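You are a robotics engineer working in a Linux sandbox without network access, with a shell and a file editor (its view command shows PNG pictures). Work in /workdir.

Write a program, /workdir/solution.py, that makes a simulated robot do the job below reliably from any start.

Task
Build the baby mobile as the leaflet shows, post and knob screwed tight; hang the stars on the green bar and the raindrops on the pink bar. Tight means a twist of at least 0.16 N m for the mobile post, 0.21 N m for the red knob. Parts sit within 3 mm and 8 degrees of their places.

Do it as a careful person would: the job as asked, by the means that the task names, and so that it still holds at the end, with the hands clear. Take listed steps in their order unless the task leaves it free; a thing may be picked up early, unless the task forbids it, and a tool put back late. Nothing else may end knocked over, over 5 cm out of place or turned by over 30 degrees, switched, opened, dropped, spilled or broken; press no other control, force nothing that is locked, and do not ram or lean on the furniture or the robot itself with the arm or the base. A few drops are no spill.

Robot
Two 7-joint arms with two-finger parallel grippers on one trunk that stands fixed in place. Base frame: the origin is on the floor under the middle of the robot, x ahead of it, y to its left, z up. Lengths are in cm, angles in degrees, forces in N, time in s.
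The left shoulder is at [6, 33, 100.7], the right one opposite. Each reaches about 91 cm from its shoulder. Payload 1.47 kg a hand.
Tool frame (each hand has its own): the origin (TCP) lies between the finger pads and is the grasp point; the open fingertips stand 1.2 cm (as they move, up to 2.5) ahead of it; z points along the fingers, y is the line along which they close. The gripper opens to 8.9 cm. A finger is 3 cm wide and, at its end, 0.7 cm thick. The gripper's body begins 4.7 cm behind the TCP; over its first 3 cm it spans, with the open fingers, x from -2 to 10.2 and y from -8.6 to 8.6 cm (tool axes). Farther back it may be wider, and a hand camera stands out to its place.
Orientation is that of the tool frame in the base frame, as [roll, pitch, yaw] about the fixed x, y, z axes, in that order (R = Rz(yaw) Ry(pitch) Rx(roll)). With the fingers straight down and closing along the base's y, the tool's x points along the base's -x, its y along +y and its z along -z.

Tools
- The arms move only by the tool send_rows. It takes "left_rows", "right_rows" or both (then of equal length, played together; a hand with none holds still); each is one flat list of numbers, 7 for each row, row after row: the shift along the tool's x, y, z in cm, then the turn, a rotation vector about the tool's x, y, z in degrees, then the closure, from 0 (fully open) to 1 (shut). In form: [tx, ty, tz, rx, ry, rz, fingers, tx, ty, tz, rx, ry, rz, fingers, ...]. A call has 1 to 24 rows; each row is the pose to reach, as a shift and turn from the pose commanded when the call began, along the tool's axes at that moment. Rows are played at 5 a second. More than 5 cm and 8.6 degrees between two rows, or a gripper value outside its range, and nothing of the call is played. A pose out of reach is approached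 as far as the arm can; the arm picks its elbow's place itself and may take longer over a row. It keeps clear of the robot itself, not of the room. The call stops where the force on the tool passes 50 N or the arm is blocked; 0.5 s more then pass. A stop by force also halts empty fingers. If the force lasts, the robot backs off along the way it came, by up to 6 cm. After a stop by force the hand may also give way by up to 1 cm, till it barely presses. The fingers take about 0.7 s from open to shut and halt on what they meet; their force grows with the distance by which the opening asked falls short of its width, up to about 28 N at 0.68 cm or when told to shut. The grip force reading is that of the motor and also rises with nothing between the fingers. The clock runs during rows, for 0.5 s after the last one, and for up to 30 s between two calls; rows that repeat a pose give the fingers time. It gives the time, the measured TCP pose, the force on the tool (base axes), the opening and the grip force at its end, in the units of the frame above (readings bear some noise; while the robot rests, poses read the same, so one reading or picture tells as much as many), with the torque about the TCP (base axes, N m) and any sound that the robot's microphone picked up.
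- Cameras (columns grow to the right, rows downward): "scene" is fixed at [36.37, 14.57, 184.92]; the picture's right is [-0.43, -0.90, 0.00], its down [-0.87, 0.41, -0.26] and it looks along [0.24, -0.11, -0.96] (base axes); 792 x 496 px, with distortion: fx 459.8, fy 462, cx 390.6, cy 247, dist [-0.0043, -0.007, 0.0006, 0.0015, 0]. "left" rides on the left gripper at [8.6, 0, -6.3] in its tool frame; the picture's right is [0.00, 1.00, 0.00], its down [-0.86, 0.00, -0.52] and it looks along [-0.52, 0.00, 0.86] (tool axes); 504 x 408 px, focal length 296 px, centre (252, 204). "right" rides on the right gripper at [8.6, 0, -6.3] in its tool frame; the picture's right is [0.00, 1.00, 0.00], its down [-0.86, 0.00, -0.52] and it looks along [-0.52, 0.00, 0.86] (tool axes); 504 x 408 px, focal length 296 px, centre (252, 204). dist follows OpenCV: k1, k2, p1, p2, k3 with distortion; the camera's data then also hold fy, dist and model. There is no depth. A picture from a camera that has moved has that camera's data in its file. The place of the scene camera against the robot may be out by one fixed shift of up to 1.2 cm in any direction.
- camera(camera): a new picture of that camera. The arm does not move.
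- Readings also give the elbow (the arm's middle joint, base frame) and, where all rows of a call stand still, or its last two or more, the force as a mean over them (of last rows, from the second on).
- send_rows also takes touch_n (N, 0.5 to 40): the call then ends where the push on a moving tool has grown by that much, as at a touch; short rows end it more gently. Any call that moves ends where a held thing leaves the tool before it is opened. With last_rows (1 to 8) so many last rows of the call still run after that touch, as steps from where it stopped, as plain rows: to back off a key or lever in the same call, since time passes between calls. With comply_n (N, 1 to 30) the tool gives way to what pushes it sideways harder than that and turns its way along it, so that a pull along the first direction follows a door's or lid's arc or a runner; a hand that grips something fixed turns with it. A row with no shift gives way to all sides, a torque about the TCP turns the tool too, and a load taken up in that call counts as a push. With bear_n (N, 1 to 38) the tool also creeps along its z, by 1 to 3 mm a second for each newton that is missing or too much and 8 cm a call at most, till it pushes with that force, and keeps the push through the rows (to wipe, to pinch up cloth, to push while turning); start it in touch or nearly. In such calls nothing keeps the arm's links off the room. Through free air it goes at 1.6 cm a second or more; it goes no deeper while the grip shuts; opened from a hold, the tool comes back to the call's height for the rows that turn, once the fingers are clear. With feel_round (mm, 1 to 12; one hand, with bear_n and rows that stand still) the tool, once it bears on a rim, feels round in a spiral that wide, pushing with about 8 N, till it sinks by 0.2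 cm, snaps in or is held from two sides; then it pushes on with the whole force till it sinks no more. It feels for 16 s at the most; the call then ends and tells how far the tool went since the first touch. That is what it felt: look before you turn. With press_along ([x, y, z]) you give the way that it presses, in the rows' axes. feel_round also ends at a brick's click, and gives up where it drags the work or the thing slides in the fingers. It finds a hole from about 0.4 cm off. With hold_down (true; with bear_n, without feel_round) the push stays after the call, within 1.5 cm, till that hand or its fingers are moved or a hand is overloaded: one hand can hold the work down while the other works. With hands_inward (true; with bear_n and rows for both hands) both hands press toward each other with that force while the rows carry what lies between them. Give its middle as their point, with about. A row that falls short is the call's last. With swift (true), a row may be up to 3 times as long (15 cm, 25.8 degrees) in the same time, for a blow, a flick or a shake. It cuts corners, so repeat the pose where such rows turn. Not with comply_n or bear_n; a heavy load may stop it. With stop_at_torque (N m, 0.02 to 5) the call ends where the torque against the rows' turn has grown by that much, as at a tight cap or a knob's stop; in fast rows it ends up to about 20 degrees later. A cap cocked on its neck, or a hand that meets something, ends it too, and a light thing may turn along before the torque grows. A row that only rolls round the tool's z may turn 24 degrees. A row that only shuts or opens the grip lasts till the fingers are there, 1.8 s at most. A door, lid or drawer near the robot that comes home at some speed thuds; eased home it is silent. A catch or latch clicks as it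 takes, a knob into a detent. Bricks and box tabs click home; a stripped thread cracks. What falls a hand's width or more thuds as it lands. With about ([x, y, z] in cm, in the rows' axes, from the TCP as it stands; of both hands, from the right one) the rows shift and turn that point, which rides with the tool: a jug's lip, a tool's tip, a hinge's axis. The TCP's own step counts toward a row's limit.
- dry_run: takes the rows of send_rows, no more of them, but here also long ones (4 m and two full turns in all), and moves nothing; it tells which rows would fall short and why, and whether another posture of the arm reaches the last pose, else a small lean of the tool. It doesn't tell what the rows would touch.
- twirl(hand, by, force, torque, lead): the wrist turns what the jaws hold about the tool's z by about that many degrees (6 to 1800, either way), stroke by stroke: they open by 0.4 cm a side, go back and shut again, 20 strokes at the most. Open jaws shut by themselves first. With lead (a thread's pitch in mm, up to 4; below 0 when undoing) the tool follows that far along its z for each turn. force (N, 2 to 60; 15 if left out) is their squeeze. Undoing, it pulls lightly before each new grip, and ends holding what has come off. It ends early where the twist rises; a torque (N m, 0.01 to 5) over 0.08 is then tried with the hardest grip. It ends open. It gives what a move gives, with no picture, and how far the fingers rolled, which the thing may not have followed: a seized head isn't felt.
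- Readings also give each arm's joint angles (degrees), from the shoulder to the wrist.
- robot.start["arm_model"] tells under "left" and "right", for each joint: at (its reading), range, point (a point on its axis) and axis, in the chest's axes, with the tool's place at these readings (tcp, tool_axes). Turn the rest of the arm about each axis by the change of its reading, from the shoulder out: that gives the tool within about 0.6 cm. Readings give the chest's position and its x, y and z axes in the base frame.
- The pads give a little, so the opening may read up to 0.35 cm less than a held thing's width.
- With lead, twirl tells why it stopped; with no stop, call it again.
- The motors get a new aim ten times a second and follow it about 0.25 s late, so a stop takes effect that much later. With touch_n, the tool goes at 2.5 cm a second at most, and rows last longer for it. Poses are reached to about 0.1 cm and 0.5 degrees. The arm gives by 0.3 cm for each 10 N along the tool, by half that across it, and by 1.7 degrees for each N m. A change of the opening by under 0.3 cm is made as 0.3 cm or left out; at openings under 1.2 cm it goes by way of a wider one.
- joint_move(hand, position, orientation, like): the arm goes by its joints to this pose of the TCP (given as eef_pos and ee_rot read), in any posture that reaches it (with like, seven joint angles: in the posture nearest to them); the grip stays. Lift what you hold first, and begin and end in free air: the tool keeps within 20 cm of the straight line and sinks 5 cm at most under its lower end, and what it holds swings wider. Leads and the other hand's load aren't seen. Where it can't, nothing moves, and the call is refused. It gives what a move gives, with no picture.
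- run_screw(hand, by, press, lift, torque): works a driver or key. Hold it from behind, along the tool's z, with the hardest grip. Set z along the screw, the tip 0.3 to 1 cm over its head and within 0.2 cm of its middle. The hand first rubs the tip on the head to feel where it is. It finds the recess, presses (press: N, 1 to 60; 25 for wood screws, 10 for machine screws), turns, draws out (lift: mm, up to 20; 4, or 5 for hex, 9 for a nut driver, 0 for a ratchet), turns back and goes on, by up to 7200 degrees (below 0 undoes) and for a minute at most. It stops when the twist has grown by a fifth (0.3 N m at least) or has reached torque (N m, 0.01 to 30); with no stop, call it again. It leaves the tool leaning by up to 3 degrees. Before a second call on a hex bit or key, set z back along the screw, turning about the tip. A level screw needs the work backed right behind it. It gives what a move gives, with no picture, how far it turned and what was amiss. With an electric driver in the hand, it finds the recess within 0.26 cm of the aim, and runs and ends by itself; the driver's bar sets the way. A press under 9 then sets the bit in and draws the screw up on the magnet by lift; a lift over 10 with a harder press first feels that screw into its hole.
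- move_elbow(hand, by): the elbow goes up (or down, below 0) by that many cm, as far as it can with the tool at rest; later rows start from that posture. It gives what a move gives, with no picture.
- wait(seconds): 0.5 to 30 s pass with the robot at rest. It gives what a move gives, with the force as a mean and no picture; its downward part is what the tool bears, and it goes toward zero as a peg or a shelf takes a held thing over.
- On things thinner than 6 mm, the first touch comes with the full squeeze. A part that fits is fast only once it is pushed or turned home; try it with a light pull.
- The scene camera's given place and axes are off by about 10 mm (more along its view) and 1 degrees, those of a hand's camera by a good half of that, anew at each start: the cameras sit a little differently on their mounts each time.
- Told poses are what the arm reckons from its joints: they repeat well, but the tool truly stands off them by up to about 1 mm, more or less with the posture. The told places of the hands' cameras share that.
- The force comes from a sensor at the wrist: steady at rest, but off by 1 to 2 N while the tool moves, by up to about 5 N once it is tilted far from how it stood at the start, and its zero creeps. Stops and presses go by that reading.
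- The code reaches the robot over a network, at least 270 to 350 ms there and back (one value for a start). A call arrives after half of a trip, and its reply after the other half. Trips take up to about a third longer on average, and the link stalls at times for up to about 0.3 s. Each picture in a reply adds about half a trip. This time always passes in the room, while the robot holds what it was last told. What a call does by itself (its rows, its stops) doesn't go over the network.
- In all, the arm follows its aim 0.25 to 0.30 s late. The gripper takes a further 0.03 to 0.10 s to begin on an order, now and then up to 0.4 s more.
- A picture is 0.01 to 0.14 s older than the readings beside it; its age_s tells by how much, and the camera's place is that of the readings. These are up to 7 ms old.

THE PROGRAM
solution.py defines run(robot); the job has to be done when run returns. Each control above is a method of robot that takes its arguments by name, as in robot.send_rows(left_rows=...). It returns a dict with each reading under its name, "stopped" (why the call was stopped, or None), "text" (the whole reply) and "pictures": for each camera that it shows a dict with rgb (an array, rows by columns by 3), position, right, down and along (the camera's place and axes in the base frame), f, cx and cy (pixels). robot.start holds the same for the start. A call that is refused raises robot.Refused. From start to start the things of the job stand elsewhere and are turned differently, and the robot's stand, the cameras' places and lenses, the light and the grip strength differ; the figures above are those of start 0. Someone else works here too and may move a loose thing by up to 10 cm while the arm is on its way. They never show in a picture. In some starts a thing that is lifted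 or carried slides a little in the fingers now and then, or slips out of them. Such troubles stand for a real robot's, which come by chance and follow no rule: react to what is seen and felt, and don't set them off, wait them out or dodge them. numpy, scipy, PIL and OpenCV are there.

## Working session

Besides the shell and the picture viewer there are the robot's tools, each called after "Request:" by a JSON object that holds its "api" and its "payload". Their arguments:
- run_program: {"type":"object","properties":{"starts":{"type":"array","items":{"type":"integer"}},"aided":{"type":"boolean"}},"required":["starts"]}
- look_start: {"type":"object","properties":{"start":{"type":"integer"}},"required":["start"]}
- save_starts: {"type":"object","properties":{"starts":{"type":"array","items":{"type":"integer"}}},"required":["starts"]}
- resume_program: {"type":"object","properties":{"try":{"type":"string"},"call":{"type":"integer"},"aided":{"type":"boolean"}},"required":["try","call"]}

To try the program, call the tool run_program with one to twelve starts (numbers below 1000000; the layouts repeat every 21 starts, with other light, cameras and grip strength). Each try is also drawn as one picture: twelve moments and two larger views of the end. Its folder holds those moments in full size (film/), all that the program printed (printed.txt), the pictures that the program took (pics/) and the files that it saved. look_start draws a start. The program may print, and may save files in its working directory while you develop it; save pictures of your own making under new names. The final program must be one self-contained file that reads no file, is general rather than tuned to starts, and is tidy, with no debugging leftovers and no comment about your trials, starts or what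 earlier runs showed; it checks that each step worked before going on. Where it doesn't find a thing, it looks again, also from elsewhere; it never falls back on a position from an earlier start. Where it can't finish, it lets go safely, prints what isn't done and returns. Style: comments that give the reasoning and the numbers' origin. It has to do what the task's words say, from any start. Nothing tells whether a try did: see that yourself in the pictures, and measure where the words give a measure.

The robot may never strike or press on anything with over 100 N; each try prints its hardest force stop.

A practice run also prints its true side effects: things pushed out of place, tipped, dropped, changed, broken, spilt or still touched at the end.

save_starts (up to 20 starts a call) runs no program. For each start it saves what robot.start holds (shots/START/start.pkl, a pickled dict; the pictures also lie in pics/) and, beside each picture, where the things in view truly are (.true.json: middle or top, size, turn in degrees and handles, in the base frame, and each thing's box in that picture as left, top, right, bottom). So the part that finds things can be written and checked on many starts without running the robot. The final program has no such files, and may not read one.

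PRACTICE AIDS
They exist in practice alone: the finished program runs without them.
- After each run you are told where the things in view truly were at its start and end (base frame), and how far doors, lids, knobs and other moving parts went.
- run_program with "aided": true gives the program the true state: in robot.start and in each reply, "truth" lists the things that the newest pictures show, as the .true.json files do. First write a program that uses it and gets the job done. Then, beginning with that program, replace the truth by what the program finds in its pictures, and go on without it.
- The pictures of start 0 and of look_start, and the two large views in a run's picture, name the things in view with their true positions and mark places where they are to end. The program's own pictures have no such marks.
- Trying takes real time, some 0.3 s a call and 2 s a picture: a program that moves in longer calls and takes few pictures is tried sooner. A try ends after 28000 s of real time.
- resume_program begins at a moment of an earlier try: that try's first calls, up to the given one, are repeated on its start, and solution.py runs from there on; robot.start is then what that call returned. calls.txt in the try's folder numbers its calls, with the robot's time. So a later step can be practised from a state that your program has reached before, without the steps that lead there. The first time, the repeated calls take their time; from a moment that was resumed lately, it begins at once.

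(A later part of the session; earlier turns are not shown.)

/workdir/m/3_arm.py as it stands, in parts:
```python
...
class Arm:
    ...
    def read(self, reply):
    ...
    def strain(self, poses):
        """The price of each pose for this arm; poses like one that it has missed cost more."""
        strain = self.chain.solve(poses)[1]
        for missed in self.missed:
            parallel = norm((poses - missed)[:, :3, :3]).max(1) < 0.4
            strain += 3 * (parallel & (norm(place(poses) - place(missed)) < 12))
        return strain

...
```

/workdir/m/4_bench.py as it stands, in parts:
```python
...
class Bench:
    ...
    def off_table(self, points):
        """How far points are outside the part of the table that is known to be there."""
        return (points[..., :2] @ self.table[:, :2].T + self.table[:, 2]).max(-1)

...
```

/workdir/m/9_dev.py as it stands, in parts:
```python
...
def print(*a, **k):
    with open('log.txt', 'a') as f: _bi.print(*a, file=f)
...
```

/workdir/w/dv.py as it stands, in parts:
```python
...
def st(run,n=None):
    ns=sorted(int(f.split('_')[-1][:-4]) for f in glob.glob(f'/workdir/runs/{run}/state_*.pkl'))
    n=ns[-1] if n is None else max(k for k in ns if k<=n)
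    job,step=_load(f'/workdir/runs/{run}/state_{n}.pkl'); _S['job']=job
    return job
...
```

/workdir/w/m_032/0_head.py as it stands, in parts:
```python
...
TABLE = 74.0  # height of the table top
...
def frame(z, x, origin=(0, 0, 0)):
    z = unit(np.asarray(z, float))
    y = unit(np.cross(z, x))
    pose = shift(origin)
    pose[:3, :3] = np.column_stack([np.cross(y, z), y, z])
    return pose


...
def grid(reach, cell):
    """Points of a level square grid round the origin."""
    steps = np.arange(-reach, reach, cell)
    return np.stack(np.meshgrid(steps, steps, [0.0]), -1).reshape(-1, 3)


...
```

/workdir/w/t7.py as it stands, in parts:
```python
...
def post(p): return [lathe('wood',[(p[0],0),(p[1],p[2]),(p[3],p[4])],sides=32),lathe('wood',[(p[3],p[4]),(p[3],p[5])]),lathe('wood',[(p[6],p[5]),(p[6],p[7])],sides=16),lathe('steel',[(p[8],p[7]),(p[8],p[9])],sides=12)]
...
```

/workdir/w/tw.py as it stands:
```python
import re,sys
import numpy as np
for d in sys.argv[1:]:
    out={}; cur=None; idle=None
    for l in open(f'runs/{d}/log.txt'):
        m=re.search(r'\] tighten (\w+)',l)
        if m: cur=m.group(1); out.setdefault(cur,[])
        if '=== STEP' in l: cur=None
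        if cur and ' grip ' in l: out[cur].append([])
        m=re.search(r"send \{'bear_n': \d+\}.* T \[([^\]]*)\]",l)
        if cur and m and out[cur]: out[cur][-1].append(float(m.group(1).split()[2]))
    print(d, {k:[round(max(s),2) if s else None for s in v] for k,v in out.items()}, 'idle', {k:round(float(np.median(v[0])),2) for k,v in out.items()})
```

Request:
{"api": "run_program", "payload": {"starts": [138,139,140,141,142,143,144,145,146,147,148,149], "aided": false}}

```text
start 138: the program ran to its end; ended at 2166 s after 1169 calls; force stops 0; side effects: none; picture: runs/042_start138/film.png
truly, at the start (base frame, cm): mobile foot middle [79.6, 1.6, 75.9], turned 10.0 degrees; mobile drum middle [72.9, 25.8, 75.5], turned -157.0 degrees; green cross bar middle [59.0, 26.0, 74.8], turned -90.0 degrees; pink cross bar middle [65.2, 26.0, 74.8], turned -90.0 degrees; wooden star middle [63.1, -17.3, 74.8], turned -84.0 degrees; wooden star middle [76.6, -27.7, 74.8], turned -98.0 degrees; wooden raindrop middle [63.1, -27.7, 74.8], turned -95.0 degrees; wooden raindrop middle [75.6, -17.5, 74.8], turned -81.0 degrees; mobile post middle [56.4, 7.0, 75.6], turned -73.0 degrees; red knob middle [71.5, 35.5, 75.4], turned -136.0 degrees
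truly, at the end (base frame, cm): mobile foot middle [65.3, 14.4, 75.9], turned 51.0 degrees; mobile drum middle [65.3, 14.4, 94.9], turned -134.0 degrees; green cross bar middle [65.3, 14.4, 97.2], turned -6.0 degrees; pink cross bar middle [65.3, 14.4, 97.2], turned 83.0 degrees; wooden star middle [76.6, 13.1, 93.9], turned 84.0 degrees; wooden star middle [54.0, 15.6, 93.9], turned -96.0 degrees; wooden raindrop middle [66.7, 25.8, 93.4], turned -7.0 degrees; wooden raindrop middle [64.1, 3.2, 93.4], turned -7.0 degrees; mobile post middle [65.3, 14.4, 87.8], turned -156.0 degrees; red knob middle [65.3, 14.4, 99.4], turned -17.0 degrees

start 139: the program ran to its end; ended at 1634 s after 924 calls; force stops 0; side effects: none; picture: runs/042_start139/film.png
truly, at the start (base frame, cm): mobile foot middle [63.3, -14.4, 75.9], turned 73.0 degrees; mobile drum middle [72.0, 17.5, 75.5], turned -160.0 degrees; green cross bar middle [53.6, 12.9, 74.8], turned -85.0 degrees; pink cross bar middle [62.9, 12.1, 74.8], turned -83.0 degrees; wooden star middle [58.5, -31.9, 74.8], turned -60.0 degrees; wooden star middle [71.6, -42.5, 74.8], turned -115.0 degrees; wooden raindrop middle [57.0, -47.5, 74.8], turned -100.0 degrees; wooden raindrop middle [71.9, -30.3, 74.8], turned -111.0 degrees; mobile post middle [86.9, -13.7, 75.6], turned -153.0 degrees; red knob middle [82.7, -1.8, 75.4], turned -42.0 degrees
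truly, at the end (base frame, cm): mobile foot middle [56.8, -1.7, 75.9], turned -77.0 degrees; mobile drum middle [56.9, -1.7, 94.9], turned 31.0 degrees; green cross bar middle [56.9, -1.7, 97.2], turned -168.0 degrees; pink cross bar middle [56.8, -1.7, 97.2], turned 102.0 degrees; wooden star middle [46.1, -4.0, 93.9], turned -78.0 degrees; wooden star middle [67.9, 0.7, 93.9], turned 102.0 degrees; wooden raindrop middle [59.3, -12.8, 93.4], turned 12.0 degrees; wooden raindrop middle [54.5, 9.1, 93.4], turned -168.0 degrees; mobile post middle [56.8, -1.7, 87.8], turned -148.0 degrees; red knob middle [56.8, -1.7, 99.4], turned 26.0 degrees

start 140: the program ran to its end; ended at 1605 s after 941 calls; force stops 0; side effects: none; picture: runs/042_start140/film.png
truly, at the start (base frame, cm): mobile foot middle [66.3, -8.8, 75.9], turned -73.0 degrees; mobile drum middle [84.1, -18.5, 75.5], turned 48.0 degrees; green cross bar middle [57.0, 22.0, 74.8], turned -89.0 degrees; pink cross bar middle [80.7, 5.7, 74.8], turned -8.0 degrees; wooden star middle [58.2, -28.3, 74.8], turned -83.0 degrees; wooden star middle [71.2, -40.5, 74.8], turned -95.0 degrees; wooden raindrop middle [59.8, -42.0, 74.8], turned -71.0 degrees; wooden raindrop middle [78.7, -28.6, 74.8], turned -113.0 degrees; mobile post middle [50.7, -12.8, 75.6], turned -98.0 degrees; red knob middle [71.9, 20.1, 75.4], turned 97.0 degrees
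truly, at the end (base frame, cm): mobile foot middle [57.3, -0.4, 75.9], turned 173.0 degrees; mobile drum middle [57.3, -0.3, 94.9], turned 26.0 degrees; green cross bar middle [57.3, -0.3, 97.2], turned -165.0 degrees; pink cross bar middle [57.4, -0.3, 97.2], turned -75.0 degrees; wooden star middle [68.3, 2.6, 93.9], turned 105.0 degrees; wooden star middle [46.2, -3.2, 93.9], turned -75.0 degrees; wooden raindrop middle [54.4, 10.7, 93.4], turned -165.0 degrees; wooden raindrop middle [60.3, -11.3, 93.4], turned 15.0 degrees; mobile post middle [57.3, -0.4, 87.8], turned -130.0 degrees; red knob middle [57.3, -0.4, 99.4], turned 87.0 degrees

start 141: the program ran to its end; ended at 2232 s after 1152 calls; force stops 0; side effects: none; picture: runs/042_start141/film.png
truly, at the start (base frame, cm): mobile foot middle [68.9, 4.7, 75.9], turned -166.0 degrees; mobile drum middle [85.0, -1.2, 75.5], turned -41.0 degrees; green cross bar middle [53.6, 30.7, 74.8], turned -81.0 degrees; pink cross bar middle [77.1, 16.7, 74.8], turned 0.0 degrees; wooden star middle [58.9, -10.1, 74.8], turned -90.0 degrees; wooden star middle [80.3, -25.4, 74.8], turned -108.0 degrees; wooden raindrop middle [55.5, -18.5, 74.8], turned -75.0 degrees; wooden raindrop middle [71.4, -13.7, 74.8], turned -71.0 degrees; mobile post middle [78.9, 30.9, 75.6], turned 46.0 degrees; red knob middle [50.3, 4.6, 75.4], turned 79.0 degrees
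truly, at the end (base frame, cm): mobile foot middle [59.1, 6.8, 75.9], turned 40.0 degrees; mobile drum middle [59.2, 6.8, 94.9], turned 71.0 degrees; green cross bar middle [59.2, 6.9, 97.2], turned 176.0 degrees; pink cross bar middle [59.2, 6.8, 97.2], turned 86.0 degrees; wooden star middle [47.7, 7.6, 93.9], turned -94.0 degrees; wooden star middle [70.7, 6.2, 93.9], turned 86.0 degrees; wooden raindrop middle [60.0, 18.4, 93.4], turned 176.0 degrees; wooden raindrop middle [58.3, -4.6, 93.4], turned -4.0 degrees; mobile post middle [59.1, 6.8, 87.8], turned 91.0 degrees; red knob middle [59.1, 6.8, 99.4], turned -86.0 degrees

start 142: the program ran to its end; ended at 1583 s after 955 calls; force stops 0; side effects: none; picture: runs/042_start142/film.png
truly, at the start (base frame, cm): mobile foot middle [67.2, 1.5, 75.9], turned -100.0 degrees; mobile drum middle [77.8, 16.1, 75.5], turned -112.0 degrees; green cross bar middle [52.9, 33.4, 74.8], turned -86.0 degrees; pink cross bar middle [59.4, 29.7, 74.8], turned -94.0 degrees; wooden star middle [55.2, -14.5, 74.8], turned -92.0 degrees; wooden star middle [77.9, -22.9, 74.8], turned -124.0 degrees; wooden raindrop middle [59.2, -27.0, 74.8], turned -113.0 degrees; wooden raindrop middle [75.4, -11.9, 74.8], turned -79.0 degrees; mobile post middle [82.7, 28.5, 75.6], turned 156.0 degrees; red knob middle [71.5, 40.1, 75.4], turned 167.0 degrees
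truly, at the end (base frame, cm): mobile foot middle [59.6, 1.2, 75.9], turned 84.0 degrees; mobile drum middle [59.7, 1.2, 94.9], turned 73.0 degrees; green cross bar middle [59.7, 1.2, 97.2], turned 156.0 degrees; pink cross bar middle [59.7, 1.2, 97.2], turned 68.0 degrees; wooden star middle [49.2, 5.9, 93.9], turned -114.0 degrees; wooden star middle [70.1, -3.3, 93.9], turned 66.0 degrees; wooden raindrop middle [64.0, 11.9, 93.4], turned 158.0 degrees; wooden raindrop middle [55.5, -9.2, 93.4], turned -22.0 degrees; mobile post middle [59.6, 1.2, 87.8], turned 9.0 degrees; red knob middle [59.6, 1.2, 99.4], turned 38.0 degrees

start 143: the program ran to its end; ended at 1600 s after 880 calls; force stops 0; side effects: none; picture: runs/042_start143/film.png
truly, at the start (base frame, cm): mobile foot middle [61.4, 5.4, 75.9], turned 139.0 degrees; mobile drum middle [67.3, 29.1, 75.5], turned 143.0 degrees; green cross bar middle [53.0, 33.4, 74.8], turned -87.0 degrees; pink cross bar middle [58.7, 34.2, 74.8], turned -95.0 degrees; wooden star middle [59.3, -11.0, 74.8], turned -80.0 degrees; wooden star middle [77.2, -26.5, 74.8], turned -109.0 degrees; wooden raindrop middle [63.0, -26.8, 74.8], turned -130.0 degrees; wooden raindrop middle [70.7, -13.8, 74.8], turned -87.0 degrees; mobile post middle [79.8, -7.7, 75.6], turned -106.0 degrees; red knob middle [81.4, 32.0, 75.4], turned 67.0 degrees
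truly, at the end (base frame, cm): mobile foot middle [61.9, 4.5, 75.9], turned -9.0 degrees; mobile drum middle [61.9, 4.5, 94.9], turned -43.0 degrees; green cross bar middle [61.9, 4.5, 97.2], turned 175.0 degrees; pink cross bar middle [61.9, 4.5, 97.2], turned 84.0 degrees; wooden star middle [51.1, 5.5, 93.9], turned -95.0 degrees; wooden star middle [72.9, 3.6, 93.9], turned 85.0 degrees; wooden raindrop middle [63.1, 15.7, 93.4], turned 175.0 degrees; wooden raindrop middle [60.8, -6.7, 93.4], turned -5.0 degrees; mobile post middle [61.9, 4.5, 87.8], turned 12.0 degrees; red knob middle [61.9, 4.5, 99.4], turned -90.0 degrees
solution.py:2364: UserWarning: Gimbal lock detected. Setting third angle to zero since it is not possible to uniquely determine all angles.
  if after: after(self, r, *a, **k)

start 144: the program ran to its end; ended at 2192 s after 1183 calls; force stops 0; side effects: none; picture: runs/042_start144/film.png
truly, at the start (base frame, cm): mobile foot middle [63.8, 2.1, 75.9], turned -5.0 degrees; mobile drum middle [68.1, 32.7, 75.5], turned 36.0 degrees; green cross bar middle [51.6, 25.4, 74.8], turned 90.0 degrees; pink cross bar middle [58.4, 31.3, 74.8], turned -99.0 degrees; wooden star middle [54.5, -14.0, 74.8], turned -80.0 degrees; wooden star middle [78.7, -23.3, 74.8], turned -127.0 degrees; wooden raindrop middle [58.6, -22.5, 74.8], turned -84.0 degrees; wooden raindrop middle [74.8, -10.8, 74.8], turned -86.0 degrees; mobile post middle [88.4, 8.8, 75.6], turned -64.0 degrees; red knob middle [76.5, 17.7, 75.4], turned 135.0 degrees
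truly, at the end (base frame, cm): mobile foot middle [60.0, 2.3, 75.9], turned -7.0 degrees; mobile drum middle [60.0, 2.2, 94.9], turned 1.0 degrees; green cross bar middle [60.0, 2.2, 97.2], turned -6.0 degrees; pink cross bar middle [60.0, 2.2, 97.2], turned 83.0 degrees; wooden star middle [48.8, 3.5, 93.9], turned -96.0 degrees; wooden star middle [71.3, 1.0, 93.9], turned 84.0 degrees; wooden raindrop middle [61.4, 13.6, 93.4], turned 173.0 degrees; wooden raindrop middle [58.5, -9.1, 93.4], turned -7.0 degrees; mobile post middle [60.0, 2.3, 87.8], turned -77.0 degrees; red knob middle [60.0, 2.3, 99.4], turned -46.0 degrees
solution.py:2364: UserWarning: Gimbal lock detected. Setting third angle to zero since it is not possible to uniquely determine all angles.
  if after: after(self, r, *a, **k)

start 145: the program ran to its end; ended at 1602 s after 928 calls; force stops 0; side effects: none; picture: runs/042_start145/film.png
truly, at the start (base frame, cm): mobile foot middle [69.0, 0.5, 75.9], turned 179.0 degrees; mobile drum middle [73.9, 31.2, 75.5], turned 25.0 degrees; green cross bar middle [54.0, 31.0, 74.8], turned -90.0 degrees; pink cross bar middle [59.8, 38.0, 74.8], turned 87.0 degrees; wooden star middle [58.1, -12.3, 74.8], turned -84.0 degrees; wooden star middle [71.6, -22.7, 74.8], turned -98.0 degrees; wooden raindrop middle [58.1, -22.7, 74.8], turned -95.0 degrees; wooden raindrop middle [70.6, -12.5, 74.8], turned -81.0 degrees; mobile post middle [53.2, 4.4, 75.6], turned -133.0 degrees; red knob middle [83.3, 10.8, 75.4], turned 24.0 degrees
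truly, at the end (base frame, cm): mobile foot middle [62.6, 5.7, 75.9], turned 45.0 degrees; mobile drum middle [62.6, 5.6, 94.9], turned -145.0 degrees; green cross bar middle [62.6, 5.7, 97.2], turned -168.0 degrees; pink cross bar middle [62.6, 5.6, 97.2], turned -79.0 degrees; wooden star middle [73.6, 8.1, 93.9], turned 102.0 degrees; wooden star middle [51.4, 3.3, 93.9], turned -78.0 degrees; wooden raindrop middle [60.4, 16.7, 93.4], turned -169.0 degrees; wooden raindrop middle [64.8, -5.6, 93.4], turned 11.0 degrees; mobile post middle [62.6, 5.7, 87.8], turned 49.0 degrees; red knob middle [62.6, 5.7, 99.4], turned -100.0 degrees

start 146: the program ran to its end; ended at 1693 s after 938 calls; force stops 0; side effects: none; picture: runs/042_start146/film.png
truly, at the start (base frame, cm): mobile foot middle [67.3, -0.8, 75.9], turned -72.0 degrees; mobile drum middle [82.4, 13.1, 75.5], turned -160.0 degrees; green cross bar middle [54.0, 26.0, 74.8], turned -90.0 degrees; pink cross bar middle [61.8, 33.8, 74.8], turned 83.0 degrees; wooden star middle [58.1, -17.3, 74.8], turned -84.0 degrees; wooden star middle [71.6, -27.7, 74.8], turned -98.0 degrees; wooden raindrop middle [58.1, -27.7, 74.8], turned -95.0 degrees; wooden raindrop middle [70.6, -17.5, 74.8], turned -81.0 degrees; mobile post middle [51.2, 7.7, 75.6], turned 96.0 degrees; red knob middle [72.6, 24.2, 75.4], turned 80.0 degrees
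truly, at the end (base frame, cm): mobile foot middle [61.8, 6.1, 75.9], turned 97.0 degrees; mobile drum middle [61.9, 6.1, 94.9], turned 71.0 degrees; green cross bar middle [61.9, 6.1, 97.2], turned 174.0 degrees; pink cross bar middle [61.9, 6.1, 97.2], turned 84.0 degrees; wooden star middle [50.4, 7.4, 93.9], turned -96.0 degrees; wooden star middle [73.3, 4.9, 93.9], turned 84.0 degrees; wooden raindrop middle [60.6, -5.3, 93.4], turned -6.0 degrees; wooden raindrop middle [63.1, 17.5, 93.4], turned 174.0 degrees; mobile post middle [61.8, 6.1, 87.8], turned 2.0 degrees; red knob middle [61.8, 6.1, 99.4], turned -28.0 degrees

start 147: the program ran to its end; ended at 1499 s after 847 calls; force stops 0; side effects: none; picture: runs/042_start147/film.png
truly, at the start (base frame, cm): mobile foot middle [58.6, 2.3, 75.9], turned 176.0 degrees; mobile drum middle [71.7, 17.8, 75.5], turned -98.0 degrees; green cross bar middle [54.0, 29.3, 74.8], turned -88.0 degrees; pink cross bar middle [60.5, 26.8, 74.8], turned 86.0 degrees; wooden star middle [58.9, -13.0, 74.8], turned -85.0 degrees; wooden star middle [76.2, -25.4, 74.8], turned -123.0 degrees; wooden raindrop middle [59.2, -24.9, 74.8], turned -118.0 degrees; wooden raindrop middle [79.2, -13.8, 74.8], turned -83.0 degrees; mobile post middle [69.1, 28.0, 76.1], turned 175.0 degrees; red knob middle [73.4, 2.8, 75.4], turned 120.0 degrees
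truly, at the end (base frame, cm): mobile foot middle [58.2, 1.2, 75.9], turned 46.0 degrees; mobile drum middle [58.3, 1.3, 94.9], turned 92.0 degrees; green cross bar middle [58.3, 1.3, 97.2], turned -168.0 degrees; pink cross bar middle [58.3, 1.3, 97.2], turned 103.0 degrees; wooden star middle [47.1, -1.0, 93.9], turned -78.0 degrees; wooden star middle [69.3, 3.7, 93.9], turned 102.0 degrees; wooden raindrop middle [55.9, 12.4, 93.4], turned -167.0 degrees; wooden raindrop middle [60.8, -9.8, 93.4], turned 13.0 degrees; mobile post middle [58.2, 1.2, 87.8], turned 60.0 degrees; red knob middle [58.2, 1.2, 99.4], turned 118.0 degrees

start 148: the program ran to its end; ended at 1484 s after 843 calls; force stops 0; side effects: none; picture: runs/042_start148/film.png
truly, at the start (base frame, cm): mobile foot middle [59.3, 4.0, 75.9], turned 12.0 degrees; mobile drum middle [71.2, 40.8, 75.5], turned -175.0 degrees; green cross bar middle [52.3, 29.5, 74.8], turned 79.0 degrees; pink cross bar middle [59.9, 33.7, 74.8], turned 90.0 degrees; wooden star middle [56.5, -15.1, 74.8], turned -95.0 degrees; wooden star middle [70.6, -22.1, 74.8], turned -86.0 degrees; wooden raindrop middle [59.2, -27.3, 74.8], turned -70.0 degrees; wooden raindrop middle [69.0, -12.5, 74.8], turned -91.0 degrees; mobile post middle [78.3, 28.0, 75.6], turned 163.0 degrees; red knob middle [72.2, 17.9, 75.4], turned -134.0 degrees
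truly, at the end (base frame, cm): mobile foot middle [60.1, 4.5, 75.9], turned -175.0 degrees; mobile drum middle [60.1, 4.5, 94.9], turned -30.0 degrees; green cross bar middle [60.1, 4.5, 97.2], turned 168.0 degrees; pink cross bar middle [60.1, 4.5, 97.2], turned 77.0 degrees; wooden star middle [49.2, 6.9, 93.9], turned -103.0 degrees; wooden star middle [71.4, 2.1, 93.9], turned 77.0 degrees; wooden raindrop middle [62.8, 15.6, 93.4], turned 167.0 degrees; wooden raindrop middle [57.5, -6.6, 93.4], turned -13.0 degrees; mobile post middle [60.1, 4.5, 87.8], turned -23.0 degrees; red knob middle [60.1, 4.5, 99.4], turned 121.0 degrees

start 149: the program ran to its end; ended at 108 s after 51 calls; force stops 0; side effects: none; picture: runs/042_start149/film.png
truly, at the start (base frame, cm): mobile foot middle [67.9, -6.7, 75.9], turned -178.0 degrees; mobile drum middle [85.4, 18.3, 75.5], turned -22.0 degrees; green cross bar middle [64.1, 29.7, 74.8], turned 94.0 degrees; pink cross bar middle [70.2, 21.0, 74.8], turned -90.0 degrees; wooden star middle [68.1, -22.3, 74.8], turned -84.0 degrees; wooden star middle [81.6, -32.7, 74.8], turned -98.0 degrees; wooden raindrop middle [68.1, -32.7, 74.8], turned -95.0 degrees; wooden raindrop middle [80.6, -22.5, 74.8], turned -81.0 degrees; mobile post middle [60.9, 7.8, 75.2], turned 138.0 degrees; red knob middle [74.9, 31.2, 75.4], turned 174.0 degrees
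truly, at the end (base frame, cm): mobile foot middle [67.9, -6.7, 75.9], turned -178.0 degrees; mobile drum middle [85.4, 18.3, 75.5], turned -22.0 degrees; green cross bar middle [64.1, 29.7, 74.8], turned 94.0 degrees; pink cross bar middle [70.2, 21.0, 74.8], turned -90.0 degrees; wooden star middle [68.1, -22.3, 74.8], turned -84.0 degrees; wooden star middle [81.6, -32.7, 74.8], turned -98.0 degrees; wooden raindrop middle [68.1, -32.7, 74.8], turned -95.0 degrees; wooden raindrop middle [80.6, -22.5, 74.8], turned -81.0 degrees; mobile post middle [60.9, 7.8, 75.2], turned 138.0 degrees; red knob middle [74.9, 31.2, 75.4], turned 174.0 degrees
         ~~~~^^^^^^^
  File "solution.py", line 2311, in run
    if not job.attempt(*step):
           ~~~~~~~~~~~^^^^^^^
  File "solution.py", line 2416, in _att
    return _attempt(self, logged, *a)
  File "solution.py", line 2264, in attempt
    step(*arguments)
    ~~~~^^^^^^^^^^^^
  File "solution.py", line 2414, in logged
    try: return step(*a)
                ~~~~^^^^
  File "solution.py", line 1855, in place_foot
    + (ramp(gaps[:, -1], 6, 0) * ~blocks).sum(0)).argmin()
                                                  ~~~~~~^^
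ValueError: attempt to get argmin of an empty sequence
```

```bash
cd /workdir && for s in 138 139 140 141 142 143 144 145 146 147 148 149; do echo "== $s"; f=runs/042_start$s/log.txt; grep -E "TROUBLE|SOUND|REFUSED|Not done|Traceback|END" $f | cut -c1-220; done; python w/tw.py $(cd runs; ls -d 042_* | head -11); cat w/dv.py; ls runs/042_start149 runs/042_start149/pics
```

```text
== 138
[119 263s] TROUBLE the fingers did not get the foot < take < slide_foot < place_foot
[149 317s] TROUBLE the foot slipped out of the fingers < send < feel < slide_foot < place_foot
[179 374s] TROUBLE the foot slipped out of the fingers < send < feel < slide_foot < place_foot
[597 1117s] TROUBLE the knob slipped out of the fingers < send < play < line < take < fetch < start_thread < screw
[865 1585s] TROUBLE the star slipped out of the fingers < send < play < travel < go < set_down < move_aside < fetch < hang
[1081 1981s] TROUBLE the raindrop slipped out of the fingers < send < play < travel < go < bring < hang
[1169 2165s] END cpu 241
== 139
[924 1634s] END cpu 173
== 140
[941 1604s] END cpu 182
== 141
[168 368s] TROUBLE the left arm did not arrive: stopped in row 4 (left hand): the held thing left the tool; the commanded pose is now the measured one < play < line < take < fetch < start_thread < screw
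[431 813s] TROUBLE the fingers did not get the pink bar < take < fetch < stack
[484 918s] TROUBLE the knob cannot be taken as planned < take < fetch < start_thread < screw
[488 938s] TROUBLE the knob cannot be taken as planned < take < move_aside < fetch < start_thread < screw
[516 1016s] TROUBLE the knob cannot be taken as planned < take < fetch < start_thread < screw
[521 1039s] TROUBLE the knob cannot be taken as planned < take < move_aside < fetch < start_thread < screw
[525 1049s] TROUBLE the knob cannot be taken as planned < take < fetch < start_thread < screw
[565 1146s] TROUBLE the knob slipped out of the fingers < send < play < line < take < move_aside < fetch < start_thread < screw
[897 1753s] TROUBLE the star cannot be taken as planned < take < fetch < hang
[1152 2231s] END cpu 281
== 142
[955 1582s] END cpu 168
== 143
[356 678s] TROUBLE the knob cannot be taken as planned < take < move_aside < fetch < start_thread < screw
[880 1599s] END cpu 181
== 144
[398 733s] TROUBLE the green bar slipped out of the fingers < send < play < travel < go < bring < stack
[422 779s] TROUBLE the fingers did not get the green bar < take < fetch < stack
[459 851s] TROUBLE the fingers did not get the green bar < take < fetch < stack
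[481 897s] TROUBLE the fingers did not get the green bar < take < fetch < stack
[502 938s] TROUBLE the fingers did not get the green bar < take < fetch < stack
[533 1006s] TROUBLE the green bar cannot be taken as planned < take < fetch < stack
[1132 2094s] TROUBLE the right arm did not arrive: stopped in row 4 (right hand): the held thing left the tool; the commanded pose is now the measured one < play < line < take < fetch < hang
[1183 2192s] END cpu 267
== 145
[928 1602s] END cpu 181
== 146
[317 612s] TROUBLE the drum is not on its seat < stack
[938 1692s] END cpu 178
== 147
[847 1498s] END cpu 176
== 148
[331 608s] TROUBLE the knob slipped out of the fingers < send < play < travel < go < set_down < move_aside < fetch < start_thread < screw
[843 1484s] END cpu 164
== 149
Traceback (most recent call last):
[51 108s] END cpu 80
042_start138 {'post': [0.06, 0.06, 0.05, 0.05, 0.28], 'knob': [0.05, 0.04, 0.04, 0.04, 0.05, 0.04, 0.05, 0.31]} idle {'post': 0.05, 'knob': 0.04}
042_start139 {'post': [0.03, 0.03, 0.02, 0.02, 0.03, 0.22], 'knob': [0.01, 0.01, 0.01, 0.01, 0.02, 0.01, 0.01, 0.27]} idle {'post': 0.03, 'knob': 0.01}
042_start140 {'post': [0.05, 0.05, 0.05, 0.05, 0.05, 0.24], 'knob': [0.05, 0.04, 0.05, 0.05, 0.06, 0.06, 0.07, 0.32, 0.32]} idle {'post': 0.04, 'knob': 0.04}
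042_start141 {'post': [0.05, 0.04, 0.05, 0.03, 0.04, 0.23, 0.22, 0.25], 'knob': [0.01, 0.01, 0.02, 0.02, 0.02, 0.01, 0.01, 0.26, 0.19, 0.3]} idle {'post': 0.04, 'knob': 0.01}
042_start142 {'post': [0.04, 0.04, 0.04, 0.05, 0.18, 0.22, 0.2], 'knob': [0.03, 0.03, 0.03, 0.03, 0.03, 0.03, 0.04, 0.26, 0.23, 0.29]} idle {'post': 0.03, 'knob': 0.03}
042_start143 {'post': [0.04, 0.04, 0.04, 0.04, 0.26], 'knob': [0.03, 0.03, 0.02, 0.02, 0.02, 0.03, 0.03, 0.29]} idle {'post': 0.04, 'knob': 0.02}
042_start144 {'post': [0.02, 0.02, 0.02, 0.02, 0.24], 'knob': [0.02, 0.02, 0.03, 0.02, 0.02, 0.02, 0.02, 0.28]} idle {'post': 0.01, 'knob': 0.01}
042_start145 {'post': [0.03, 0.04, 0.03, 0.04, 0.23], 'knob': [0.04, 0.04, 0.04, 0.04, 0.04, 0.03, 0.04, 0.3]} idle {'post': 0.03, 'knob': 0.03}
042_start146 {'post': [0.02, 0.03, 0.03, 0.03, 0.24], 'knob': [0.03, 0.03, 0.03, 0.04, 0.03, 0.05, 0.01, 0.02, 0.27, 0.29]} idle {'post': 0.02, 'knob': 0.02}
042_start147 {'post': [0.03, 0.03, 0.03, 0.03, 0.25], 'knob': [0.02, 0.02, 0.02, 0.04, 0.02, 0.02, 0.0, 0.02, 0.27, 0.39]} idle {'post': 0.03, 'knob': 0.01}
042_start148 {'post': [0.04, 0.04, 0.04, 0.04, 0.25], 'knob': [0.03, 0.03, 0.04, 0.03, 0.04, 0.03, 0.04, 0.29]} idle {'post': 0.04, 'knob': 0.03}
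import sys,glob,pickle,os,json,time
sys.path.insert(0,'/workdir')
exec(''.join(open(f).read() for f in sorted(glob.glob('/workdir/m/[0-9]*.py'))))
exec(open('/workdir/w/dbg.py').read())
def lv(run,n):
    v,B=_load(f'/workdir/runs/{run}/view_{n}.pkl')
    return v,B
def byname(B,n): return [b for b in B if b.name==n][0]
def st(run,n=None):
    ns=sorted(int(f.split('_')[-1][:-4]) for f in glob.glob(f'/workdir/runs/{run}/state_*.pkl'))
    n=ns[-1] if n is None else max(k for k in ns if k<=n)
    job,step=_load(f'/workdir/runs/{run}/state_{n}.pkl'); _S['job']=job
    return job
import builtins; print=builtins.print
def _log(*a): pass
def pic(run,name):
    d=json.load(open(f'/workdir/runs/{run}/pics/{name}.json')); d['rgb']=cv2.imread(f'/workdir/runs/{run}/pics/{name}.png')[...,::-1].copy(); return d
runs/042_start149:
calls.txt
film
film.png
log.txt
pics
printed.txt
solution.py
state_0.pkl
state_51.pkl
view_13.pkl
view_19.pkl
view_25.pkl
view_33.pkl
view_39.pkl
view_45.pkl
view_51.pkl
view_7.pkl

runs/042_start149/pics:
000_left.json
000_left.png
000_right.json
000_right.png
000_scene.json
000_scene.png
004_scene.json
004_scene.png
009_left.json
009_left.png
016_left.json
016_left.png
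023_left.json
023_left.png
030_left.json
030_left.png
040_right.json
040_right.png
047_right.json
047_right.png
054_right.json
054_right.png
061_right.json
061_right.png
```

View /workdir/runs/042_start149/film.png

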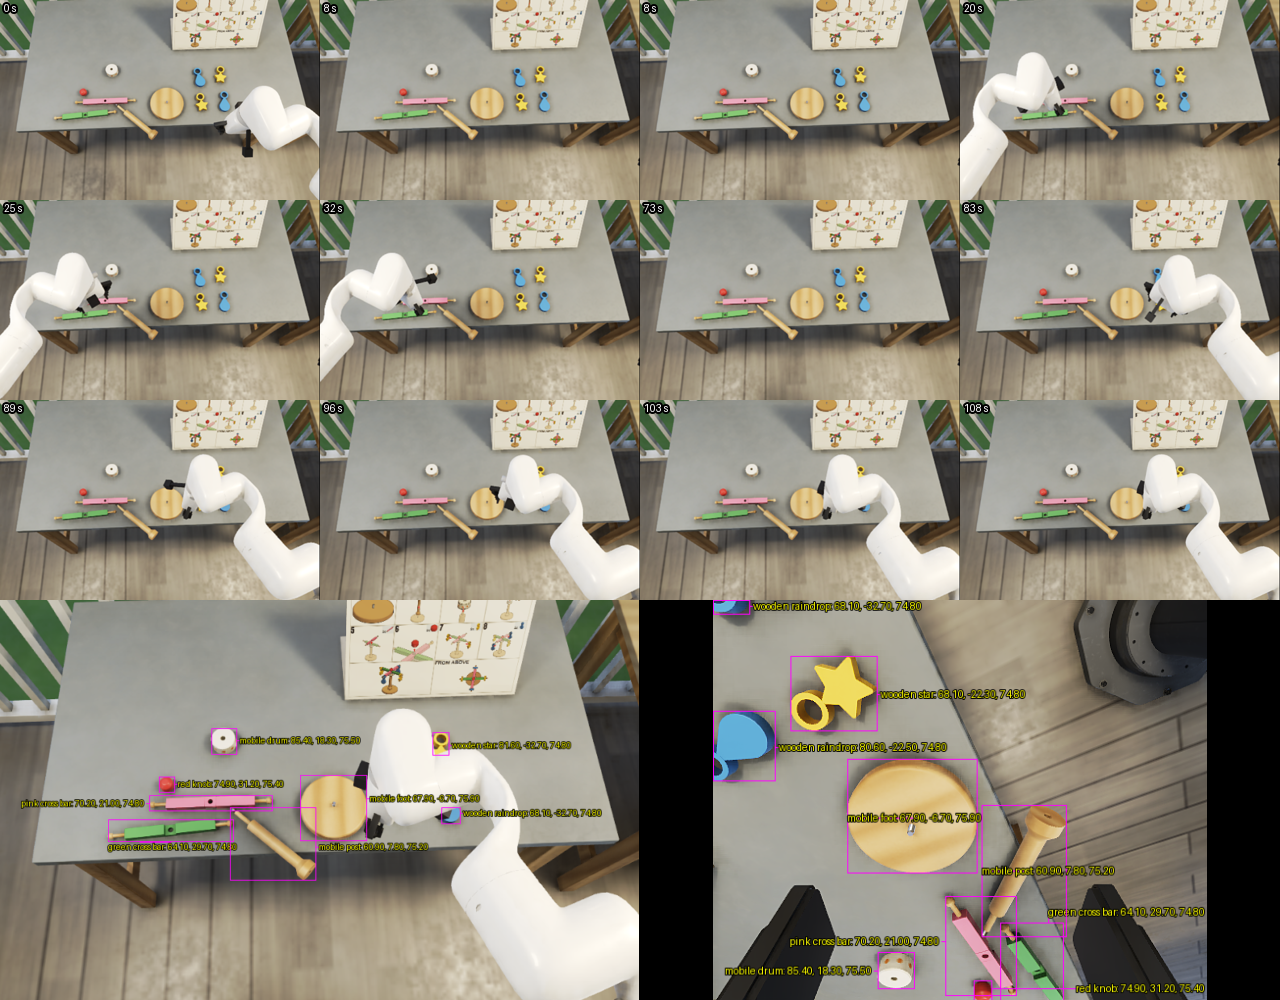

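```bash
cd /workdir && cat > w/t1.py <<'EOF'
exec(open('/workdir/w/dv.py').read())
for run in ('042_start149','041_start128'):
    job=st(run,60)
    g=grid(100,0.25)+TABLE*Z
    g=g[job.off_table(g)<0]
    print(run,'edge x at y=-20,0,33:',[g[np.abs(g[:,1]-y)<0.2][:,0].min() for y in (-20,0,33)], 'post', job.post.middle, job.post.sure)
arm=job.arms[0]
for d in range(59,74,2):
    p=arm.chain.shoulder*(X+Y)+d*X
    print(d,[np.round(arm.strain(np.array([frame(-Z,X,p+h*Z)]))[0],2) for h in (78,93,98,102,106,110)])
EOF
OMP_NUM_THREADS=1 python w/t1.py; W=190 w/L 042_start144 380 560
```

```text
042_start149 edge x at y=-20,0,33: [np.float64(58.75), np.float64(58.75), np.float64(58.75)] post [60.81  7.79 75.51] True
041_start128 edge x at y=-20,0,33: [np.float64(58.5), np.float64(58.5), np.float64(58.75)] post [60.91  7.84 75.58] True
59 [np.float64(0.0), np.float64(0.0), np.float64(0.0), np.float64(0.0), np.float64(0.0), np.float64(0.02)]
61 [np.float64(0.0), np.float64(0.0), np.float64(0.0), np.float64(0.0), np.float64(0.0), np.float64(0.46)]
63 [np.float64(0.0), np.float64(0.0), np.float64(0.0), np.float64(0.0), np.float64(0.33), np.float64(inf)]
65 [np.float64(0.0), np.float64(0.0), np.float64(0.01), np.float64(0.33), np.float64(inf), np.float64(inf)]
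67 [np.float64(0.0), np.float64(0.04), np.float64(0.48), np.float64(inf), np.float64(inf), np.float64(inf)]
69 [np.float64(0.01), np.float64(0.72), np.float64(inf), np.float64(inf), np.float64(inf), np.float64(inf)]
71 [np.float64(0.54), np.float64(inf), np.float64(inf), np.float64(inf), np.float64(inf), np.float64(inf)]
73 [np.float64(inf), np.float64(inf), np.float64(inf), np.float64(inf), np.float64(inf), np.float64(inf)]
[383] green bar 0.95 n 191 [51.5 25.44 74.83] [0. -0.1 90.3] 
[386] green bar 0.97 n 384 [51.51 25.45 74.83] [-0. 0. 90.3] 
[392] grip left True 2.41/2.4 28.2 [51.48 31.24 76.89] [179.8 0. -89.6] F [-0.3 0. 0.]
[397] green bar 0.97 n 160 [5.77 -0. 2.11] [-179.7 0.2 -180.] held 
[397] in hand [5.79 0. 2.06] [180. -0. 180.] first [5.78 0.01 2.04] [-179.9 -0.1 -179.9] 
[397] fetched left goal tool [53.62 3.02 99.26] [180. 0. -3.3] in hand [5.79 0. 2.06] [180. -0. 180.]
[397] bring left 
[398] TROUBLE the green bar slipped out of the fingers < send < play < travel < go < bring < stack
[400] === STEP 6 stack green bar
[400] find green bar
[409] green bar 0.86 n 419 [53.76 23.8 75.48] [27.1 0.1 96.7] 
[409] take left green bar 
[413] green bar 0.77 n 129 [53.89 23.82 75.47] [27.1 -0. 96.1] 
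[416] green bar 0.78 n 247 [53.92 23.82 75.42] [27.1 -0.2 96.] 
[422] grip left False 1.73/2.4 27.7 [56.09 14.88 77.98] [-153.1 0. 95.9] F [0. -0.3 3.2]
[422] TROUBLE the fingers did not get the green bar < take < fetch < stack
[424] === STEP 6 stack green bar
[424] find foot
[434] foot 0.90 n 477 [59.27 2.7 74.19] [0. 0.4 0.5] 
[434] find green bar
[443] green bar 0.85 n 444 [53.86 23.8 75.41] [27.6 0.1 96.] 
[443] take left green bar 
[449] green bar 0.79 n 133 [53.97 23.88 75.4] [27.6 0.1 96.3] 
[453] green bar 0.79 n 270 [53.99 23.88 75.41] [27.4 0.1 96.4] 
[459] grip left False 1.73/2.4 28.0 [54.37 33.01 77.93] [152.4 -0.2 -83.8] F [-0.2 -0.5 4.8]
[459] TROUBLE the fingers did not get the green bar < take < fetch < stack
[461] === STEP 6 stack green bar
[461] find green bar
[469] green bar 0.85 n 433 [54.01 23.8 75.46] [28.8 0. 96.1] 
[469] take left green bar 
[475] green bar 0.78 n 204 [54.06 23.93 75.36] [28.8 0. 95.9] 
[481] grip left False 1.73/2.4 28.8 [56.36 14.97 77.93] [151.3 0. -84.5] F [0. -0.6 3.1]
[481] TROUBLE the fingers did not get the green bar < take < fetch < stack
[483] === STEP 6 stack green bar
[483] find green bar
[492] green bar 0.85 n 443 [54.23 23.77 75.44] [27.7 -0.1 95.4] 
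[492] take left green bar 
[496] green bar 0.75 n 113 [54.38 23.8 75.4] [27.7 -0.2 94.6] 
[502] grip left False 1.73/2.4 27.8 [56.41 14.79 77.94] [-152.3 -0.1 94.7] F [0.1 -0.5 3.2]
[502] TROUBLE the fingers did not get the green bar < take < fetch < stack
[504] === STEP 6 stack green bar
[504] find foot
[514] foot 0.87 n 459 [59.27 2.71 74.05] [0. 0.3 0.3] 
[514] find green bar
[523] green bar 0.85 n 432 [54.4 23.76 75.39] [-27.5 -0.1 -85.3] 
[523] take left green bar 
[529] green bar 0.80 n 183 [54.21 24.09 74.8] [-0. 0.3 -86.] 
[533] green bar 0.95 n 360 [54.41 23.82 75.31] [30.1 -0.2 -85.4] 
[533] TROUBLE the green bar cannot be taken as planned < take < fetch < stack
[534] === STEP 6 stack green bar
[534] move_aside green bar 
[534] push green bar left 
[538] green bar 0.86 n 60 [54.31 23.88 75.31] [30.1 -0.1 -85.2] 
[545] find green bar
[554] green bar 0.97 n 522 [52.57 24.14 74.97] [-0.1 0. 79.7] 
[554] take left green bar 
[558] green bar 0.97 n 171 [52.55 24.13 74.81] [0. 0.1 79.7] 
```

```bash
cd /workdir && W=190 w/L 042_start141 405 600; W=190 w/L 042_start146 290 335
```

```text
[407] green bar 0.90 n 141 [5.82 -0.02 2.53] [-179.7 3.9 180.] held 
[407] in hand [5.82 -0.01 2.62] [-179.8 4.2 180.] first [5.82 -0. 2.05] [-179.9 0.1 -180.] 
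[407] mobile [61.46 6.86 73.97] [0. 0. 0.7] 
[407] lower left green bar 
[412] send {touch_n: 2.5} stopped in row 11 (left hand): the force on the to [56.25 9.73 100.78] [-179.5 -4.4 -29.2] F [-0.4 0. 0.6] T [0.05 0.05 0.01] h=1.41
[413] send {bear_n: 2.5} [56.28 9.84 99.37] [-179.9 -4.4 -29.5] F [0.4 0.4 1.1] T [0.02 0. 0.03] h=0.00
[415] send {touch_n: 2.5} stopped in row 4 (left hand): the force on the too [56.23 9.74 99.37] [180. -4.2 -29.] F [-0.2 0.2 1.3] T [0.06 0.01 0.02] h=-0.02
[419] misfit green bar [-0.01 0.01 -0.09] [-0.4 -0.6 0.7] 
[419] === STEP 7 stack pink bar
[419] take left pink bar 
[422] pink bar 0.97 n 180 [62.45 35.06 74.82] [0. 0. 90.5] 
[425] pink bar 0.99 n 369 [62.46 35.05 74.87] [0. 0. 90.5] 
[431] grip left False 0.00/2.4 16.4 [62.51 29.36 76.98] [179.7 -0.2 90.2] F [0.3 -0.1 0.]
[431] TROUBLE the fingers did not get the pink bar < take < fetch < stack
[433] === STEP 7 stack pink bar
[433] find pink bar
[442] pink bar 0.96 n 508 [72.02 37.51 74.89] [-0.3 0.1 -89.8] 
[442] take left pink bar 
[448] pink bar 0.97 n 177 [72.1 37.55 74.82] [0. 0.1 -89.7] 
[451] pink bar 0.98 n 361 [72.1 37.53 74.87] [0.1 0.2 -89.7] 
[457] grip left True 2.40/2.4 20.2 [72.02 43.31 76.96] [-179.9 0.2 -89.5] F [0.3 -0.8 0.3]
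[462] pink bar 0.95 n 147 [5.82 -0.02 1.99] [179.8 0.4 -0.1] held 
[462] in hand [5.79 0. 2.07] [180. 0. -0.] first [5.83 -0.01 1.96] [179.9 0.5 -0.1] 
[462] fetched left goal tool [58.66 1.8 99.28] [180. 0. 61.] in hand [5.79 0. 2.07] [180. 0. -0.]
[462] bring left 
[468] pink bar 0.94 n 145 [5.83 -0.02 1.98] [179.7 0.4 -0.1] held 
[468] in hand [5.79 0. 2.07] [180. 0. -0.] first [5.83 -0.01 1.96] [179.9 0.5 -0.1] 
[468] mobile [61.41 6.85 74.04] [0. 0. 151.] 
[468] lower left pink bar 
[473] send {touch_n: 2.5} stopped in row 9 (left hand): the force on the too [58.59 1.79 100.11] [180. -0.1 60.9] F [0.3 -0.3 0.4] T [0.05 0.08 0.01] h=0.85
[474] send {bear_n: 2.5} [58.71 1.8 99.37] [179.8 0.5 61.4] F [0.2 -0.3 -0.7] T [0.06 0.1 0.01] h=0.05
[476] send {touch_n: 2.5} stopped in row 5 (left hand): the force on the too [58.62 1.78 99.28] [180. -0.2 61.4] F [-0.3 0. -0.1] T [0.01 0.02 0.01] h=0.03
[480] misfit pink bar [-0.01 -0.02 0.1] [1.4 0.3 -0.] 
[480] === STEP 8 screw knob 0.21
[480] start_thread knob
[480] take left knob 
[484] knob 0.75 n 65 [50.25 4.58 75.35] [180. 0. 171.7] 
[484] TROUBLE the knob cannot be taken as planned < take < fetch < start_thread < screw
[485] === STEP 8 screw knob 0.21
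[485] start_thread knob
[485] move_aside knob 
[485] take left knob 
[488] knob 0.92 n 58 [50.21 4.57 75.4] [-0. -0. -1.4] 
[488] TROUBLE the knob cannot be taken as planned < take < move_aside < fetch < start_thread < screw
[489] === STEP 8 screw knob 0.21
[489] find foot
[501] foot 0.82 n 1048 [61.51 6.85 74.03] [-0.1 0.2 154.6] 
[501] find knob
[513] knob 0.94 n 90 [50.22 4.65 75.37] [-0. 0. -2.7] 
[513] start_thread knob
[513] take left knob 
[516] knob 0.73 n 64 [50.24 4.59 75.35] [-180. 0. 177.8] 
[516] TROUBLE the knob cannot be taken as planned < take < fetch < start_thread < screw
[517] === STEP 8 screw knob 0.21
[517] start_thread knob
[517] move_aside knob 
[517] take left knob 
[521] knob 0.92 n 55 [50.27 4.56 75.4] [0. -0. 3.1] 
[521] TROUBLE the knob cannot be taken as planned < take < move_aside < fetch < start_thread < screw
[522] === STEP 8 screw knob 0.21
[522] start_thread knob
[522] take left knob 
[525] knob 0.75 n 64 [50.25 4.61 75.35] [-180. -0. 177.1] 
[525] TROUBLE the knob cannot be taken as planned < take < fetch < start_thread < screw
[526] === STEP 8 screw knob 0.21
[526] find foot
[537] foot 0.92 n 1059 [58.86 7.31 74.06] [0.1 0.1 92.2] 
[537] find knob
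[548] knob 0.92 n 73 [50.23 4.62 75.36] [0. -0. -2.4] 
[548] start_thread knob
[548] move_aside knob 
[548] take left knob 
[552] knob 0.91 n 52 [50.18 4.57 75.41] [-0. 0. 0.8] 
[556] knob 0.96 n 113 [50.14 4.55 75.41] [-0. -0. 0.3] 
[562] grip left True 2.95/3.2 20.6 [48.37 4.12 77.46] [-179.9 -60.2 15.2] F [-2.1 -1.7 2.3]
[565] TROUBLE the knob slipped out of the fingers < send < play < line < take < move_aside < fetch < start_thread < screw
[567] === STEP 8 screw knob 0.21
[567] find knob
[579] knob 0.94 n 79 [49.7 3.98 75.35] [0. 0. -2.1] 
[579] start_thread knob
[579] move_aside knob 
[579] take left knob 
[584] knob 0.91 n 50 [49.69 3.96 75.4] [0. -0.1 -0.5] 
[588] knob 0.90 n 98 [49.67 3.92 75.37] [-0. -0.1 -0.3] 
[594] grip left True 3.12/3.2 20.5 [48.15 3.07 77.16] [179.5 -45.5 29.7] F [0.8 -1.2 0.9]
[597] set_down left 
[292] send {touch_n: 2.5} stopped in row 12 (left hand): the force on the to [59.92 6.67 100.85] [178.8 -36.5 13.] F [-0.4 -0.4 0.9] T [0.05 0.12 0.04] h=4.31
[293] send {bear_n: 2.5} [59.97 6.57 100.64] [179.4 -37.1 12.6] F [-2.1 -0.4 1.5] T [0.06 0.19 0.04] h=4.11
[295] send {touch_n: 2.5} stopped in row 4 (left hand): the force on the too [59.9 6.59 100.55] [179.5 -37.1 12.6] F [-0.9 -0.7 -0.5] T [0.03 0.17 0.03] h=4.02
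[296] send {bear_n: 2.5} [59.93 6.58 99.77] [179.2 -36.5 12.8] F [-1.8 0.1 1.] T [0.05 0.16 0.03] h=3.23
[298] send {touch_n: 2.5} stopped in row 4 (left hand): the force on the too [59.92 6.58 99.74] [179.2 -36.5 12.9] F [0. -0.4 0.] T [0.08 0.07 0.04] h=3.20
[299] send {bear_n: 2.5} [59.96 6.53 99.31] [179.6 -37. 12.5] F [2.6 0.1 1.4] T [0.1 0.16 0.04] h=2.78
[301] send {touch_n: 2.5} stopped in row 3 (left hand): the force on the too [59.98 6.55 99.36] [179.5 -37.1 12.6] F [2.5 0. 1.2] T [0.08 0.1 0.04] h=2.83
[302] send {bear_n: 2.5} [59.87 6.58 99.] [178.8 -36.9 13.3] F [2.6 -0.2 2.2] T [0.12 0.07 0.04] h=2.47
[304] send {touch_n: 2.5} stopped in row 5 (left hand): the force on the too [59.85 6.59 98.92] [178.9 -36.9 13.2] F [2.6 -0.2 1.4] T [0.05 0.03 0.01] h=2.39
[305] send {bear_n: 2.5} [60.01 6.51 98.63] [179.2 -37. 12.6] F [2.5 0.5 3.5] T [0.12 0.14 0.04] h=2.10
[307] send {touch_n: 2.5} stopped in row 4 (left hand): the force on the too [60.05 6.5 98.55] [179.1 -37. 12.6] F [2.4 -0.2 0.6] T [0.08 0.05 0.04] h=2.02
[308] send {bear_n: 2.5} [60.08 6.52 98.07] [179.1 -36.6 13.2] F [2.3 -0.6 0.8] T [0.03 0.09 -0.01] h=1.53
[310] send {touch_n: 2.5} stopped in row 9 (left hand): the force on the too [60.16 6.56 97.37] [179.2 -36.6 13.1] F [1.8 -0.3 -0.2] T [0. 0.05 -0.02] h=0.83
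[311] send {bear_n: 2.5} [60.24 6.48 96.87] [179.1 -37.1 13.] F [3.1 -0.6 1.1] T [0.07 0.14 0.05] h=0.34
[313] send {touch_n: 2.5} stopped in row 5 (left hand): the force on the too [60.32 6.48 96.61] [179.2 -36.9 13.] F [1.3 -0.6 -0.2] T [0.04 0.1 0.03] h=0.08
[317] misfit drum [-0.02 0.01 -0.03] [-0.7 -4. 0.1] 
[317] TROUBLE the drum is not on its seat < stack
[318] === STEP 5 stack drum
[318] find drum
[321] drum None
[328] drum 0.80 n 89 [61.44 6.96 95.29] [2.2 -8.1 0.4] 
[334] misfit drum [-0.02 0. -0.01] [-0.8 -0.9 0.] 
[334] === STEP 6 stack green bar
[334] take left green bar 
```

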